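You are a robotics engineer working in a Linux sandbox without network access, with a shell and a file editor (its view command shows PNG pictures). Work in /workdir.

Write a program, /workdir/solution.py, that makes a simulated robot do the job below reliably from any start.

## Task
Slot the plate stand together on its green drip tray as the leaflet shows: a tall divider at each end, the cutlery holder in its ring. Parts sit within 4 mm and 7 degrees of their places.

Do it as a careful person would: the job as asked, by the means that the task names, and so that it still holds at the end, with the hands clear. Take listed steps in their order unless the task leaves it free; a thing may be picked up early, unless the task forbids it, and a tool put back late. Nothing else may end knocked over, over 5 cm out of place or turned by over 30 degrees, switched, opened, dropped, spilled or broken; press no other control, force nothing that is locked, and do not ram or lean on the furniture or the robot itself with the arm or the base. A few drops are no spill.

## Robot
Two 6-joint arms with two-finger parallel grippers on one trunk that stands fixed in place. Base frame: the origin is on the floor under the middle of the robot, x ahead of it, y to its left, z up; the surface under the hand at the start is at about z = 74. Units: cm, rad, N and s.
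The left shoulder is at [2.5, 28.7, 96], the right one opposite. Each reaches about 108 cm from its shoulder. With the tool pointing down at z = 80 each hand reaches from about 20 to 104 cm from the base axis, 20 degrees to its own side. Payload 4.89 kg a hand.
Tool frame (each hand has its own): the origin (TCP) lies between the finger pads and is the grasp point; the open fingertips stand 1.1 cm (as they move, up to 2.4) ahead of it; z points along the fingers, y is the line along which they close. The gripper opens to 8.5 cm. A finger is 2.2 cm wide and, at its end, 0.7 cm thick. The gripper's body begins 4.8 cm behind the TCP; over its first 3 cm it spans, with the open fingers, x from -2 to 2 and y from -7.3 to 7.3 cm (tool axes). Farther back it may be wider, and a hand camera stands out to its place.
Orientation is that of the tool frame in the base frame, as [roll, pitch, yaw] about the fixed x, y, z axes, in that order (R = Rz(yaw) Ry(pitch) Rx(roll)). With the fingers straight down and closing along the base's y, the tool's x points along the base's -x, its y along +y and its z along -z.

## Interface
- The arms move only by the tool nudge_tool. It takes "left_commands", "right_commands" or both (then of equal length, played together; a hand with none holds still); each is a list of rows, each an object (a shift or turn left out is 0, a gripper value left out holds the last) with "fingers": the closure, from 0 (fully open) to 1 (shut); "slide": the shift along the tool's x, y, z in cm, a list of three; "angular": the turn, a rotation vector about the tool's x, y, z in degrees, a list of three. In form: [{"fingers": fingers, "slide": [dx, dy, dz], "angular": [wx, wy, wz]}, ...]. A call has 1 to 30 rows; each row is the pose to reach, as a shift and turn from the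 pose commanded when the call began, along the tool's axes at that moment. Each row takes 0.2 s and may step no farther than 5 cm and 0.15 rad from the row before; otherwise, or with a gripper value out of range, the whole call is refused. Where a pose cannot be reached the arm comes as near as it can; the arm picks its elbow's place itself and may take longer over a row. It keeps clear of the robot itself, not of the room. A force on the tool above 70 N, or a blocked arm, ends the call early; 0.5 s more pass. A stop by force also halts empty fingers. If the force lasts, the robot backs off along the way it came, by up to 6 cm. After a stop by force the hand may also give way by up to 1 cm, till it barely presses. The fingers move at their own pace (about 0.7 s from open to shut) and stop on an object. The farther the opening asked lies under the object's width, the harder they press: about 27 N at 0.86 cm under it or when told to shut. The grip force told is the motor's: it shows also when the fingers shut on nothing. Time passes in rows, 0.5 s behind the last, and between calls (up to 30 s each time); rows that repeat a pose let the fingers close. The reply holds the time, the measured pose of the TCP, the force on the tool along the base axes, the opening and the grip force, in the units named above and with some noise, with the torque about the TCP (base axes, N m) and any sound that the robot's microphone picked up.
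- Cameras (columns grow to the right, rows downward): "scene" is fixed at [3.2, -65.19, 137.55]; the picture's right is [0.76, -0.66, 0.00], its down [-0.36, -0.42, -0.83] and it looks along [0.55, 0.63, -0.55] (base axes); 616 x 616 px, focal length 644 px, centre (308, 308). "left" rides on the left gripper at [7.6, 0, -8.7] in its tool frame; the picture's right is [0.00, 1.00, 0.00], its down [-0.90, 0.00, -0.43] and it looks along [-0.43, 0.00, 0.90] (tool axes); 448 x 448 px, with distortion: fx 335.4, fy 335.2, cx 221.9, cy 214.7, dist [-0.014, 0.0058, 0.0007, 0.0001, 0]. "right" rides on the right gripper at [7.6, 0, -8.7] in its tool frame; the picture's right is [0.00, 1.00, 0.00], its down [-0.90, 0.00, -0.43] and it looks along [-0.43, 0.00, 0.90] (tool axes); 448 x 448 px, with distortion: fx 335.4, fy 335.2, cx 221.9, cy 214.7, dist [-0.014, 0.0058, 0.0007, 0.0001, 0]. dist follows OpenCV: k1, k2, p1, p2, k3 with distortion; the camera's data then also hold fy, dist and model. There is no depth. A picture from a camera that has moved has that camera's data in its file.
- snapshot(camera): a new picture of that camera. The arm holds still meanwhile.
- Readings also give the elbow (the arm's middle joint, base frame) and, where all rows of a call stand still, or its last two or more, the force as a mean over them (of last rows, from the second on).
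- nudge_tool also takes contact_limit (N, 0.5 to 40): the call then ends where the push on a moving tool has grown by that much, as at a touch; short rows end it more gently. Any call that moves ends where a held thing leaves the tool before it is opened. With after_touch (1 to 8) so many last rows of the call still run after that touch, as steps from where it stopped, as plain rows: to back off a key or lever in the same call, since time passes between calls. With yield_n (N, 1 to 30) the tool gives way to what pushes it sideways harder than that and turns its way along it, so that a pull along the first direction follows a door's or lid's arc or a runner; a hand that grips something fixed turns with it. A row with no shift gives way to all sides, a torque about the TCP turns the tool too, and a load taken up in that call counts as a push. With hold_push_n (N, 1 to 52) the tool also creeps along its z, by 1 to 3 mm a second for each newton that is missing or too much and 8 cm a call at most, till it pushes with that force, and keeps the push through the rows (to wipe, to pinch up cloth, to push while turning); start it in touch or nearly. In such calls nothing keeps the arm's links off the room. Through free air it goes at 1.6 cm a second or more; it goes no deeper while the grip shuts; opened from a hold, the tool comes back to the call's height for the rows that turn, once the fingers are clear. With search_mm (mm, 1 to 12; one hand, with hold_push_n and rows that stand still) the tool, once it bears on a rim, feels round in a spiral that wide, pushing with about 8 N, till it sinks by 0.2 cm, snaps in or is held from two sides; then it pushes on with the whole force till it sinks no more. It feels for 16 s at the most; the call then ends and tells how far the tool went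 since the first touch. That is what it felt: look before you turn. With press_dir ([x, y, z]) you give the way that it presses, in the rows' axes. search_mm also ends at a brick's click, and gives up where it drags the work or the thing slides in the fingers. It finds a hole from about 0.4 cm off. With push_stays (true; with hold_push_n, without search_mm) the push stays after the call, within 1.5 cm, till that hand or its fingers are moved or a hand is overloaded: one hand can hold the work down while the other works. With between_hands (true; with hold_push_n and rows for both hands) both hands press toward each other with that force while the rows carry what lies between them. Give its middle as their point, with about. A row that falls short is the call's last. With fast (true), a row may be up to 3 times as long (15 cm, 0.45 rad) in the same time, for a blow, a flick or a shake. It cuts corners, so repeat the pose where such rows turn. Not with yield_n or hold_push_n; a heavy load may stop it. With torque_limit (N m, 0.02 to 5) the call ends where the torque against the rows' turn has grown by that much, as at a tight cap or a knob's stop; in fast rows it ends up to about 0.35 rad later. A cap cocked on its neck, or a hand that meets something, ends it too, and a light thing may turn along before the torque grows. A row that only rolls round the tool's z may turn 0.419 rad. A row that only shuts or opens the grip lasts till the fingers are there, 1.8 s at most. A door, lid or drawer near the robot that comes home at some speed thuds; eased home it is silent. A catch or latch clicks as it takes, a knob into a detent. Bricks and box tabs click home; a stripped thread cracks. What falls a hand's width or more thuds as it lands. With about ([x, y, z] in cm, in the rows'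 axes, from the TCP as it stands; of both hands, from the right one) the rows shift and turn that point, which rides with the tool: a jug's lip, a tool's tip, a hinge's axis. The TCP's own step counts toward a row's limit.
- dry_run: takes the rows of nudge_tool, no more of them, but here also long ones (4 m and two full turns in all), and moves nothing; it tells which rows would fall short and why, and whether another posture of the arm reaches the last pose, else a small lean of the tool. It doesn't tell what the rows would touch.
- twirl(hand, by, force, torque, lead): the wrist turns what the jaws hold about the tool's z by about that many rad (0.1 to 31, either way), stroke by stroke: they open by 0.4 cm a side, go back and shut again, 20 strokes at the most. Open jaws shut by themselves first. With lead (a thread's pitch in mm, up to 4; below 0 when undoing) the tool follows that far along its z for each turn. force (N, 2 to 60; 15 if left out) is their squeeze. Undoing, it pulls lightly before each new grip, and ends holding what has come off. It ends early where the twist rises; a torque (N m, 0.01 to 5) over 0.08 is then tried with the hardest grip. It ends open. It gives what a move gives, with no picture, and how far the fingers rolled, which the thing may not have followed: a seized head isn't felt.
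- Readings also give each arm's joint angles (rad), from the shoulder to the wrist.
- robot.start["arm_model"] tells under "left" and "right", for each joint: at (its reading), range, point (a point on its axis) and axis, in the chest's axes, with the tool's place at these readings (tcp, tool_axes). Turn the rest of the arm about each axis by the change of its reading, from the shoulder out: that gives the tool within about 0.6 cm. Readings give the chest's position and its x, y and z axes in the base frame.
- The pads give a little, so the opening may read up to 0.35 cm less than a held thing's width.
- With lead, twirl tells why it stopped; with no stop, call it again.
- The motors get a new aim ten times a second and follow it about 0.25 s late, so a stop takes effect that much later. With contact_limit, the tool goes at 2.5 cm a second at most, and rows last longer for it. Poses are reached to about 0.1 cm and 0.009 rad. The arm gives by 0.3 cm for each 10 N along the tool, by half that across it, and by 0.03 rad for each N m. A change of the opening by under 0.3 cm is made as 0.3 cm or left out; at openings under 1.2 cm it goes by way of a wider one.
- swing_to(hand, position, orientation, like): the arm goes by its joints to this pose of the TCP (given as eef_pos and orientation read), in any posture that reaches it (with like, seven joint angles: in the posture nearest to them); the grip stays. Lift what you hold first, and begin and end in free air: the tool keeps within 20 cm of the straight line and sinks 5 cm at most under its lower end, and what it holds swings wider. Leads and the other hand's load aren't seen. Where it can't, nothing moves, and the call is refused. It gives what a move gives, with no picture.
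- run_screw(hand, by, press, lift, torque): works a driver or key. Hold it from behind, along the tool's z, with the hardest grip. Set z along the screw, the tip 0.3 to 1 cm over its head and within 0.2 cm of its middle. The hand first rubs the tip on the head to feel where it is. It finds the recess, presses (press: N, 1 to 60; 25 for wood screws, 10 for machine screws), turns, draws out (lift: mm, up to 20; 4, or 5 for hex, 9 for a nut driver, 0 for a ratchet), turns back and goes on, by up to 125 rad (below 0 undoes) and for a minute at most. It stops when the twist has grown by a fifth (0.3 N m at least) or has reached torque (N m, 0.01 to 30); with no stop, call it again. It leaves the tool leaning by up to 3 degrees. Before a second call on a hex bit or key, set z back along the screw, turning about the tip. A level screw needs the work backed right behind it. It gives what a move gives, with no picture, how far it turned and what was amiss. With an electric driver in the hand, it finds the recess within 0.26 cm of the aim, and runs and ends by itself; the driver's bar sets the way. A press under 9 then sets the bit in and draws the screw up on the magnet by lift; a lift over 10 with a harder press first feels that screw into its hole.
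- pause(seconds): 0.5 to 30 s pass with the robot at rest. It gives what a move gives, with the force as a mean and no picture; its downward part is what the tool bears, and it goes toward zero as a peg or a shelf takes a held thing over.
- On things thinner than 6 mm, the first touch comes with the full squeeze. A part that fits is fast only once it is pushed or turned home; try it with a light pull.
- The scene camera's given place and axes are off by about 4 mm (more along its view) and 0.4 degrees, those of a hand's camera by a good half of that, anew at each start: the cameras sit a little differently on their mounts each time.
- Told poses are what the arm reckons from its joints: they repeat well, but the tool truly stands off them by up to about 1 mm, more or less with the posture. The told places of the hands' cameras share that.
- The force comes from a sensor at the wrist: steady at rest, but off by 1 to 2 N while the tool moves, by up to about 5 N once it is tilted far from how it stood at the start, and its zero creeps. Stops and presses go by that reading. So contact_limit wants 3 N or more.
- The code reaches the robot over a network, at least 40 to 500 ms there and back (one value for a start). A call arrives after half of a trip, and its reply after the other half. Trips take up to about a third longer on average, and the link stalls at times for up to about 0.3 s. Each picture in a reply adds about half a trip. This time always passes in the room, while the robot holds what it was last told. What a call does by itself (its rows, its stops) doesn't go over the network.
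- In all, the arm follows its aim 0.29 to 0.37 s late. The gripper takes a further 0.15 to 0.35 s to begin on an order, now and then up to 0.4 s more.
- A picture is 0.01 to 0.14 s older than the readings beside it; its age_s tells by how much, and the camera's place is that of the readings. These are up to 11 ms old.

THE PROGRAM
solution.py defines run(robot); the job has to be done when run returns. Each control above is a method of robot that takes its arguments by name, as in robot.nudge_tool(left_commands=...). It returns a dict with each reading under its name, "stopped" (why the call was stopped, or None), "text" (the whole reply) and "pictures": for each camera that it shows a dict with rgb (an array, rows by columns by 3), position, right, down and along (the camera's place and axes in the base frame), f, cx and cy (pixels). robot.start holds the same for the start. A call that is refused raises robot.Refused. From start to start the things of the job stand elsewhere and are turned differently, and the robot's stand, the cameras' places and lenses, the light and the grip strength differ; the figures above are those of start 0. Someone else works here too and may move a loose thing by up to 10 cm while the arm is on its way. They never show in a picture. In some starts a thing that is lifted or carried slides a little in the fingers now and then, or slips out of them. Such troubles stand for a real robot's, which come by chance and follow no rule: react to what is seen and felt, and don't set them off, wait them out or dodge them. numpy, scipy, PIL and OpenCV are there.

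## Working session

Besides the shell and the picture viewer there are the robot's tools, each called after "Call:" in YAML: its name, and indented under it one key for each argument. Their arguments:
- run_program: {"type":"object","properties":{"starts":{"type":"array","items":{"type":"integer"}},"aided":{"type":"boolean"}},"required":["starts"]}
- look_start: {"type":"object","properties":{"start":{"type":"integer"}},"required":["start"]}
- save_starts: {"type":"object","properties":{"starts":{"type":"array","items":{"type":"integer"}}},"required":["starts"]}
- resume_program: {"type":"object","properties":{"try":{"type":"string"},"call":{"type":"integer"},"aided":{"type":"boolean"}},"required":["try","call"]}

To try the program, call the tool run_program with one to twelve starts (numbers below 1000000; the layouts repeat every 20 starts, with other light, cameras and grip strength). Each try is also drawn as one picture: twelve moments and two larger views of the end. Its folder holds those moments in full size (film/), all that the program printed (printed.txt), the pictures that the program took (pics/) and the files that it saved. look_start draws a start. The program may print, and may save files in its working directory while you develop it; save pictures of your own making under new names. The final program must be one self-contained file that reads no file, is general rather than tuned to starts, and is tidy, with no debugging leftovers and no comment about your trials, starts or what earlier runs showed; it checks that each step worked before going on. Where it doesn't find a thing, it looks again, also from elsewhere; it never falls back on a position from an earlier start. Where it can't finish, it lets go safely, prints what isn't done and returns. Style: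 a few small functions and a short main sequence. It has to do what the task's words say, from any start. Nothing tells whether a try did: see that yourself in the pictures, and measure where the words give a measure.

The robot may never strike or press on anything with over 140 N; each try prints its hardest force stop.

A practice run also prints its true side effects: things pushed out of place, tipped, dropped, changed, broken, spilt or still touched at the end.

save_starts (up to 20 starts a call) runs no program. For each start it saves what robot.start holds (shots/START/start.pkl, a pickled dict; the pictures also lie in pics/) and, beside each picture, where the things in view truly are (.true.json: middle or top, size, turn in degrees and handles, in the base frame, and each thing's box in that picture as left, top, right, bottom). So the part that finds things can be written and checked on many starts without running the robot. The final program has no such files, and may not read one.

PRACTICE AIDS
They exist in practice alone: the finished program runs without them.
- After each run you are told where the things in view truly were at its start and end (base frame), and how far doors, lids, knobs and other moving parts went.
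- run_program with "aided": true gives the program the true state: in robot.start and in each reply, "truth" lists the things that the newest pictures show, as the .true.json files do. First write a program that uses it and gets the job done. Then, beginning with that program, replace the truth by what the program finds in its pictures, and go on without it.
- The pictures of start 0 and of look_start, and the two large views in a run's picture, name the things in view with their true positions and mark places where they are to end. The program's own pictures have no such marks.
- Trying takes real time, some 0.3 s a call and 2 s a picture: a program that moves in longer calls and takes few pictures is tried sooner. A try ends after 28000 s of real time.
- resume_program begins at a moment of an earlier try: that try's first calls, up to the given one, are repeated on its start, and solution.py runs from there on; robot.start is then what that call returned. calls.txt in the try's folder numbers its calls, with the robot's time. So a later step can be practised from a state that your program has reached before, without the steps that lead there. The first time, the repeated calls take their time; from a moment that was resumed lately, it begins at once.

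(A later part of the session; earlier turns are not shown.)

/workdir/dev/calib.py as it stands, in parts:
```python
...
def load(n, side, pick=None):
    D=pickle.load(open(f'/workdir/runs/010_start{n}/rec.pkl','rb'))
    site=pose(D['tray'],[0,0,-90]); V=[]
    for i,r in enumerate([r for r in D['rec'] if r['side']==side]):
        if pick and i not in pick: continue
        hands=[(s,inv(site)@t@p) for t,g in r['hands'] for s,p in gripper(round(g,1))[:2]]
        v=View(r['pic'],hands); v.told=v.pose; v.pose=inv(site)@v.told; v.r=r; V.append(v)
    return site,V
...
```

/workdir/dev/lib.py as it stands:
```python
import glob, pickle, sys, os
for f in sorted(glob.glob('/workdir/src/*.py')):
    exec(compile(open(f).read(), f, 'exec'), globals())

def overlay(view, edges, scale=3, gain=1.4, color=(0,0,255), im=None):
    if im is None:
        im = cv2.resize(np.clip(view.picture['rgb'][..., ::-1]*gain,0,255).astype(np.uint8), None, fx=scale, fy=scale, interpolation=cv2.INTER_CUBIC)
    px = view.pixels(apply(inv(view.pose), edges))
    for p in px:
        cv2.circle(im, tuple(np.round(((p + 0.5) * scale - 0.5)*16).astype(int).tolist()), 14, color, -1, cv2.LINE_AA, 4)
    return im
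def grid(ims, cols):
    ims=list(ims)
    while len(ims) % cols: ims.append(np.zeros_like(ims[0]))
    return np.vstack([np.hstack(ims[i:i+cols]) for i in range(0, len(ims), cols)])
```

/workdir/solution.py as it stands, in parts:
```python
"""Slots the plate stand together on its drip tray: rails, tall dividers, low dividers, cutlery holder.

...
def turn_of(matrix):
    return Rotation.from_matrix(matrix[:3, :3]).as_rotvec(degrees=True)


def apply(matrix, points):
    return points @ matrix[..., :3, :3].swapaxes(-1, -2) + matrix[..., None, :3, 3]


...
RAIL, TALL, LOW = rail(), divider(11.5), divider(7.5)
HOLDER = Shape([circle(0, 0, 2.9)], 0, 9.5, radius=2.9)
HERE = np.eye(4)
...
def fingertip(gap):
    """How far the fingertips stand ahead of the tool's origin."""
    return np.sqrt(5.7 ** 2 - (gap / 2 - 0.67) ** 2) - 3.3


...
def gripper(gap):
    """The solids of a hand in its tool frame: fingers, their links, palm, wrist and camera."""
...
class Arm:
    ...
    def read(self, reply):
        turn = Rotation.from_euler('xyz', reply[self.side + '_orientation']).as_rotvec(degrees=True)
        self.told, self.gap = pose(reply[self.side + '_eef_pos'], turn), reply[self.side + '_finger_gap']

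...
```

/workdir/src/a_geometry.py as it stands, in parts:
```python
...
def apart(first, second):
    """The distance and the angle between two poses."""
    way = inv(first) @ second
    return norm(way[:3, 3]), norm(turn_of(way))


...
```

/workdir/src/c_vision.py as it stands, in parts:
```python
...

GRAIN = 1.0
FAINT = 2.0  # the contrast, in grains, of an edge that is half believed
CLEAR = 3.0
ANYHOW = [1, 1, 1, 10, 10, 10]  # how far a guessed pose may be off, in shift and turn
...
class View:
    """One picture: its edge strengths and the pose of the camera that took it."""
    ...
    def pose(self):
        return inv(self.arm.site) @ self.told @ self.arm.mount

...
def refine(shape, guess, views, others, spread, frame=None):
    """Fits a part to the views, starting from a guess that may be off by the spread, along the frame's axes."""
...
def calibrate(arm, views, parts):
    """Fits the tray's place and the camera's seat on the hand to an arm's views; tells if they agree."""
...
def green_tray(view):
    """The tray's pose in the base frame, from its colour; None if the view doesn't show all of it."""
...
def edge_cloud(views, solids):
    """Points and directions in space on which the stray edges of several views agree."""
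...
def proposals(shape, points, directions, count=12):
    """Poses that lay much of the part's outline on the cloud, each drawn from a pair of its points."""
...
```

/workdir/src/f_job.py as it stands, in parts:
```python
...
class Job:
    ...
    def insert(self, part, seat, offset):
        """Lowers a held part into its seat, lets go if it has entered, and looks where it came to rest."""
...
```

View /workdir/m0.png

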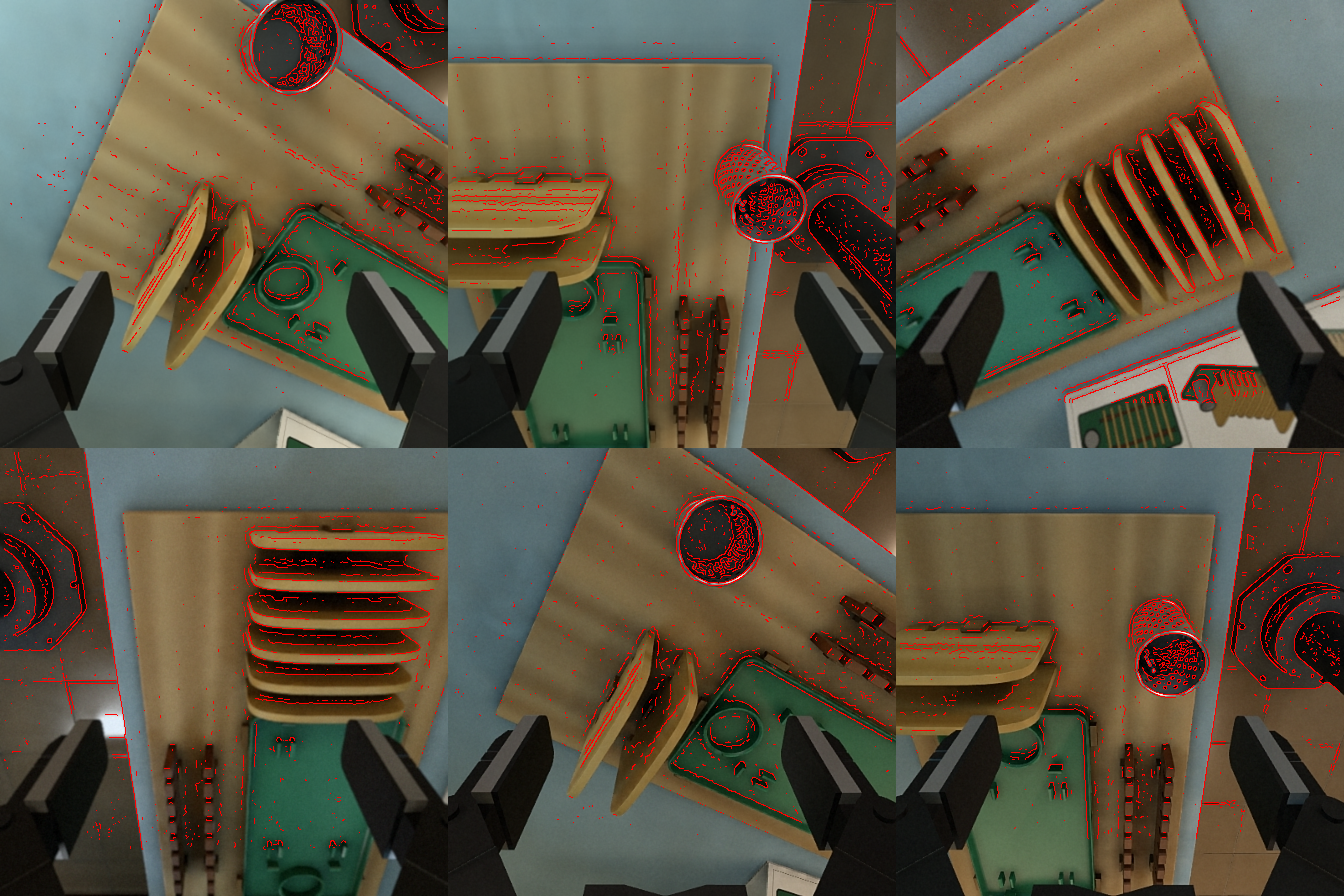

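```bash
cd /workdir; sed -i 's/^GRAIN = 1.0/GRAIN = 3.0/; s/^FAINT = 2.0/FAINT = 3.0/; s/^CLEAR = 3.0/CLEAR = 4.0/' src/c_vision.py
cat > /tmp/c.py <<'EOF'
import sys,time; sys.path.insert(0,'dev')
from lib import *
np.set_printoptions(precision=2,suppress=True,linewidth=200)
class A: pass
for n in (0,2,6,13):
    D=pickle.load(open(f'/workdir/runs/010_start{n}/rec.pkl','rb')); true=pose(D['tray'],[0,0,-90])
    for side in ('left','right'):
        arm=A(); arm.site=true; arm.mount=HERE
        V=[View(r['pic'],arm,[(s,inv(true)@t@p) for t,g in r['hands'] for s,p in gripper(min(8.5,round(g,1)))[:2]]) for r in D['rec'] if r['side']==side]
        s=green_tray(V[0])
        arm.site=s
        t=time.time(); ok=calibrate(arm,[V[i] for i in (2,3,4,5,6)],RACKS)
        print(n,side,ok,(inv(true)@arm.site)[:3,3],turn_of(inv(true)@arm.site),arm.mount[:3,3],turn_of(arm.mount),round(time.time()-t,1))
        if side=='right':
            t=time.time(); W=V[4:]; sol=RACKS+LANDMARKS+FIXTURES
            pts,d=edge_cloud(W,sol); t1=time.time()
            S=[refine(HOLDER,g,W,sol,ANYHOW) for g in proposals(HOLDER,pts,d)]
            print('   cloud',len(pts),round(t1-t,1),round(time.time()-t1,1),[x['centre'] for r in D['rec'] for x in r['truth'] if x['name']=='cutlery holder'][0])
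            for s in S[:5]: print('      ',round(s.evidence),round(s.share,2),apply(arm.site@s.pose,HOLDER.middle[None])[0],s.pose[:3,2])
EOF
python /tmp/c.py
cat > dev/hooks.py <<'EOF'


# ======== development hooks ========
import pickle as _pk, time as _tm, traceback as _tb
np.set_printoptions(precision=2, suppress=True, linewidth=200)
_log = open('log.txt', 'w')
_n = [0]
_state = {}
_print = print
def log(*a):
    _print(f'[{_n[0]} {_state.get("t", 0):.0f}s]', *a, file=_log, flush=True)
def print(*a):
    log('PRINT', *a); _print(*a)
def _fmt(T):
    return 'None' if T is None else f'{T[:3, 3]} {turn_of(T).round(0)}'
_SN = {RAIL: 'slotted rail', TALL: 'tall divider', LOW: 'low divider', HOLDER: 'cutlery holder'}
def _truth(shape, place):
    if place is None or not _state.get('truth'): return ''
    site = _state['job'].right.site
    c = apply(site @ place, shape.middle[None])[0]
    ts = [t for t in _state['truth'] if t['name'] == _SN[shape]]
    if not ts: return ''
    t = min(ts, key=lambda t: norm(t['centre'] - c))
    return f'ERR {c - t["centre"]} yaw {t["yaw"]} tilt {t["tilt"]}'
class _Robot:
    def __init__(s, r): s.r, s.start, s.Refused = r, r.start, r.Refused
    def __getattr__(s, name):
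        def call(**kw):
            rep = getattr(s.r, name)(**kw); _n[0] += 1
            if 'truth' in rep: _state['truth'] = rep['truth']
            _state['t'] = rep.get('t', _state.get('t', 0))
            if name == 'dry_run':
                for k, v in rep.items():
                    if 'short' in k: log('   dry', k[:5], v[:110])
            elif rep.get('stopped') or 'heard' in rep.get('text', ''):
                log('   stop', (rep['stopped'] or '')[:90], rep.get('left_wrist_force'), rep.get('right_wrist_force'), [l for l in rep['text'].split('\n') if l.startswith(('heard', 'stops so'))])
            return rep
        return call
def _wrap(cls, name, after=None, before=None):
    f = getattr(cls, name) if cls else globals()[name]
    def g(*a, **k):
        if before: before(*a, **k)
        t = _tm.process_time(); r = f(*a, **k)
        if after: after(r, _tm.process_time() - t, *a, **k)
        return r
    if cls: setattr(cls, name, g)
    else: globals()[name] = g
_shapes = {s: k for k, s in dict(RAIL=RAIL, TALL=TALL, LOW=LOW, HOLDER=HOLDER).items()}
def _dump_view(v):
    return dict(picture=v.picture, site=v.arm.site, mount=v.arm.mount, side=v.arm.side, hands=v._hands, truth=v._truth, n=v._n)
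def _after_look(v, dt, arm):
    v._hands, v._truth, v._n = [(a.pose, a.gap) for a in (arm, arm.other)], _state.get('truth'), _n[0]
_wrap(Arm, 'look', _after_look)
def _save(tag, shape, guesses, views, others, result):
    _pk.dump(dict(shape=_shapes[shape], guesses=guesses, views=[_dump_view(v) for v in views], others=[(_shapes[s], p) for s, p in others if s in _shapes], result=result), open(f'{tag}_{_n[0]:04d}.pkl', 'wb'))
def _after_detect(r, dt, shape, guesses, views, others):
    log('detect', NAMES[shape], len(views), 'views', _fmt(r), _truth(shape, r), f'{dt:.1f}s'); _save('detect', shape, guesses, views, others, r)
_wrap(None, 'detect', _after_detect)
def _after_refine(r, dt, shape, guess, views, others, spread, frame=None):
    _state.setdefault('refines', []).append((r, shape, guess, views, others))
_wrap(None, 'refine', _after_refine)
def _after_best(r, dt, sightings):
    rs = _state.pop('refines', [])
    if rs:
        s, shape, guess, views, others = max(rs, key=lambda x: (x[0].pose is r, x[0].evidence))
        log('   best', NAMES[shape], f'n={len(rs)} views={len(views)} ev={s.evidence:.0f} share={s.share:.2f}', 'moved', (s.pose - rs[0][2])[:3, 3], f'{apart(rs[0][2], s.pose)[1]:.1f}deg', _truth(shape, s.pose), '' if r is not None else 'REJECTED')
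        if len(views) < 3 and (r is None or s.share < 0.62 or SAVE_ALL): _save('fit', shape, [x[2] for x in rs], views, others, s.pose)
_wrap(None, 'best_of', _after_best)
_wrap(None, 'calibrate', lambda r, dt, arm, views, parts: log('calibrate', arm.side, len(views), r, _fmt(arm.site), turn_of(arm.site), arm.mount[:3, 3], turn_of(arm.mount)))
_wrap(None, 'plan', lambda r, dt, shape, start, *a: log('plan', NAMES[shape], None if not r else (r[0].side, 'w', float(r[1].width), 'tip', apply(r[1].pose, np.array([[0, 0, fingertip(r[1].width)]]))[0], 'z', (start @ r[1].pose)[:3, 2], 'x', (start @ r[1].pose)[:3, 0], round(float(r[1].cost), 2)), f'{dt:.1f}s'))
_wrap(Job, 'install', before=lambda job, shape, seat: log('=====', NAMES[shape], seat[:3, 3]))
_wrap(Job, 'withdraw', before=lambda job, arm, grasp: log('   withdraw', arm.side, 'part at', (arm.pose @ inv(grasp.pose))[:3, 3], 'gap', arm.gap))
_wrap(Job, '__init__', before=lambda job, robot: _state.update(job=job))
SAVE_ALL = False
_run = run
def run(robot):
    try:
        _run(_Robot(robot))
    except Exception:
        log(_tb.format_exc()); raise
    log('cpu', _tm.process_time())
EOF
cat > dev/build.sh <<'EOF'
#!/bin/bash
cd /workdir; cat src/*.py > solution.py
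for f in "$@"; do cat dev/$f.py >> solution.py; done
python -c "import ast;ast.parse(open('/workdir/solution.py').read())"; wc -l solution.py
EOF
chmod +x dev/build.sh; dev/build.sh hooks
```

```text
0 left True [ 0.11 -0.02 -0.07] [0.01 0.01 0.24] [0.04 0.15 0.02] [-0.12  0.21 -0.28] 0.6
0 right True [-0.08 -0.09 -0.13] [ 0.01 -0.   -0.09] [-0.26 -0.07 -0.  ] [ 0.01 -0.03 -0.03] 0.6
   cloud 4068 1.4 1.0 [44.5, -34.9, 79.9]
       95 0.63 [ 44.39 -34.84  79.79] [-0. -0.  1.]
       94 0.63 [ 44.39 -34.84  79.79] [ 0.  0. -1.]
       21 0.37 [ 44.9  -34.41  79.77] [-0.1   0.15 -0.98]
       -24 0.21 [ 46.03 -37.95  79.59] [-0.88 -0.45  0.14]
       -43 0.17 [ 40.35 -28.76  78.91] [ 0.83  0.56 -0.07]
2 left True [-0.06  0.01 -0.1 ] [-0.    0.02 -0.12] [-0.01 -0.18  0.11] [-0.03 -0.    0.04] 0.6
2 right True [ 0.17 -0.08 -0.16] [-0.01  0.02  0.01] [0.22 0.16 0.01] [-0.11 -0.24 -0.14] 0.6
   cloud 5202 1.6 1.1 [62.6, -40.5, 79.9]
       156 0.65 [ 62.54 -40.71  79.82] [-0.   -0.01  1.  ]
       157 0.66 [ 62.54 -40.71  79.82] [ 0.01  0.01 -1.  ]
       28 0.37 [ 62.26 -39.54  79.48] [0.25 0.06 0.97]
       -29 0.24 [ 64.04 -38.38  80.79] [ 0.49 -0.33  0.81]
       36 0.39 [ 63.04 -38.89  79.15] [ 0.34 -0.12  0.93]
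6 left True [ 0.06 -0.1  -0.02] [-0.01 -0.03 -0.07] [0.09 0.26 0.59] [-0.1   0.22  0.04] 0.6
6 right True [-0.03  0.09 -0.16] [ 0.01 -0.01 -0.07] [ 0.22 -0.04 -0.84] [-0.01  0.06  0.13] 0.6
   cloud 3665 1.3 1.0 [42.1, -27.7, 79.9]
       70 0.62 [ 42.   -27.58  79.7 ] [-0.02 -0.03 -1.  ]
       75 0.64 [ 42.02 -27.58  79.7 ] [0.02 0.02 1.  ]
       17 0.36 [ 41.29 -26.04  79.34] [0.32 0.15 0.93]
       18 0.36 [ 42.8  -26.29  79.08] [ 0.31 -0.14  0.94]
       -12 0.23 [ 42.46 -27.92  89.44] [-0.05 -0.07 -1.  ]
13 left True [ 0.06 -0.07 -0.06] [-0.02  0.   -0.15] [-0.05  0.03 -0.03] [-0.09  0.01  0.1 ] 0.6
13 right True [ 0.02 -0.23 -0.14] [-0.01  0.   -0.02] [ 0.17  0.01 -0.22] [ 0.11 -0.03 -0.08] 0.6
   cloud 4894 1.6 1.1 [57.5, -24.3, 79.9]
       113 0.62 [ 57.26 -24.33  79.81] [-0. -0.  1.]
       100 0.61 [ 57.2  -24.43  79.82] [ 0.02 -0.01 -1.  ]
       89 0.61 [ 57.23 -24.31  79.77] [-0. -0. -1.]
       30 0.4 [ 57.5  -23.28  79.38] [ 0.24 -0.04  0.97]
       53 0.46 [ 57.9  -24.95  79.78] [-0.14 -0.15  0.98]
1049 solution.py
```

Call:
run_program:
  starts: [5]
  aided: true

```text
start 5: the program ran to its end; ended at 536 s after 550 calls; force stops 0; side effects: none; picture: runs/011_start5/film.png
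truly, at the start (base frame, cm): slotted rail middle [55.3, -7.0, 77.4], turned -90.0 degrees; slotted rail middle [50.8, -7.0, 77.4], turned -90.0 degrees; low divider middle [66.8, 29.0, 78.9], turned -90.0 degrees; low divider middle [66.8, 26.0, 78.9], turned -90.0 degrees; low divider middle [66.8, 23.0, 78.9], turned -90.0 degrees; low divider middle [66.8, 20.0, 78.9], turned -90.0 degrees; low divider middle [66.8, 17.0, 78.9], turned -90.0 degrees; low divider middle [66.8, 14.0, 78.9], turned -90.0 degrees; tall divider middle [70.8, -29.5, 80.9], turned -90.0 degrees; tall divider middle [70.8, -34.0, 80.9], turned -90.0 degrees; cutlery holder middle [51.9, -38.0, 79.9], turned -170.0 degrees; drip tray middle [68.8, -7.0, 76.1], turned -90.0 degrees; plate stand board middle [64.8, -7.0, 75.9], turned -90.0 degrees
truly, at the end (base frame, cm): slotted rail middle [73.4, -3.4, 77.8], turned -90.0 degrees; slotted rail middle [64.4, -3.3, 77.8], turned -90.0 degrees; low divider middle [68.9, 4.1, 80.1], turned -90.0 degrees; low divider middle [68.9, 1.1, 80.1], turned -90.0 degrees; low divider middle [68.9, -1.8, 80.1], turned -90.0 degrees; low divider middle [68.9, -4.9, 80.1], turned -90.0 degrees; low divider middle [68.9, -7.8, 80.1], turned -90.0 degrees; low divider middle [68.9, -10.9, 80.1], turned -90.0 degrees; tall divider middle [68.9, 7.1, 82.1], turned -90.0 degrees; tall divider middle [68.9, -13.8, 82.1], turned -90.0 degrees; cutlery holder middle [68.9, -20.3, 80.3], turned -94.0 degrees
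the rail did not enter its seat; trying again
the low divider has turned in the fingers; trying again
```

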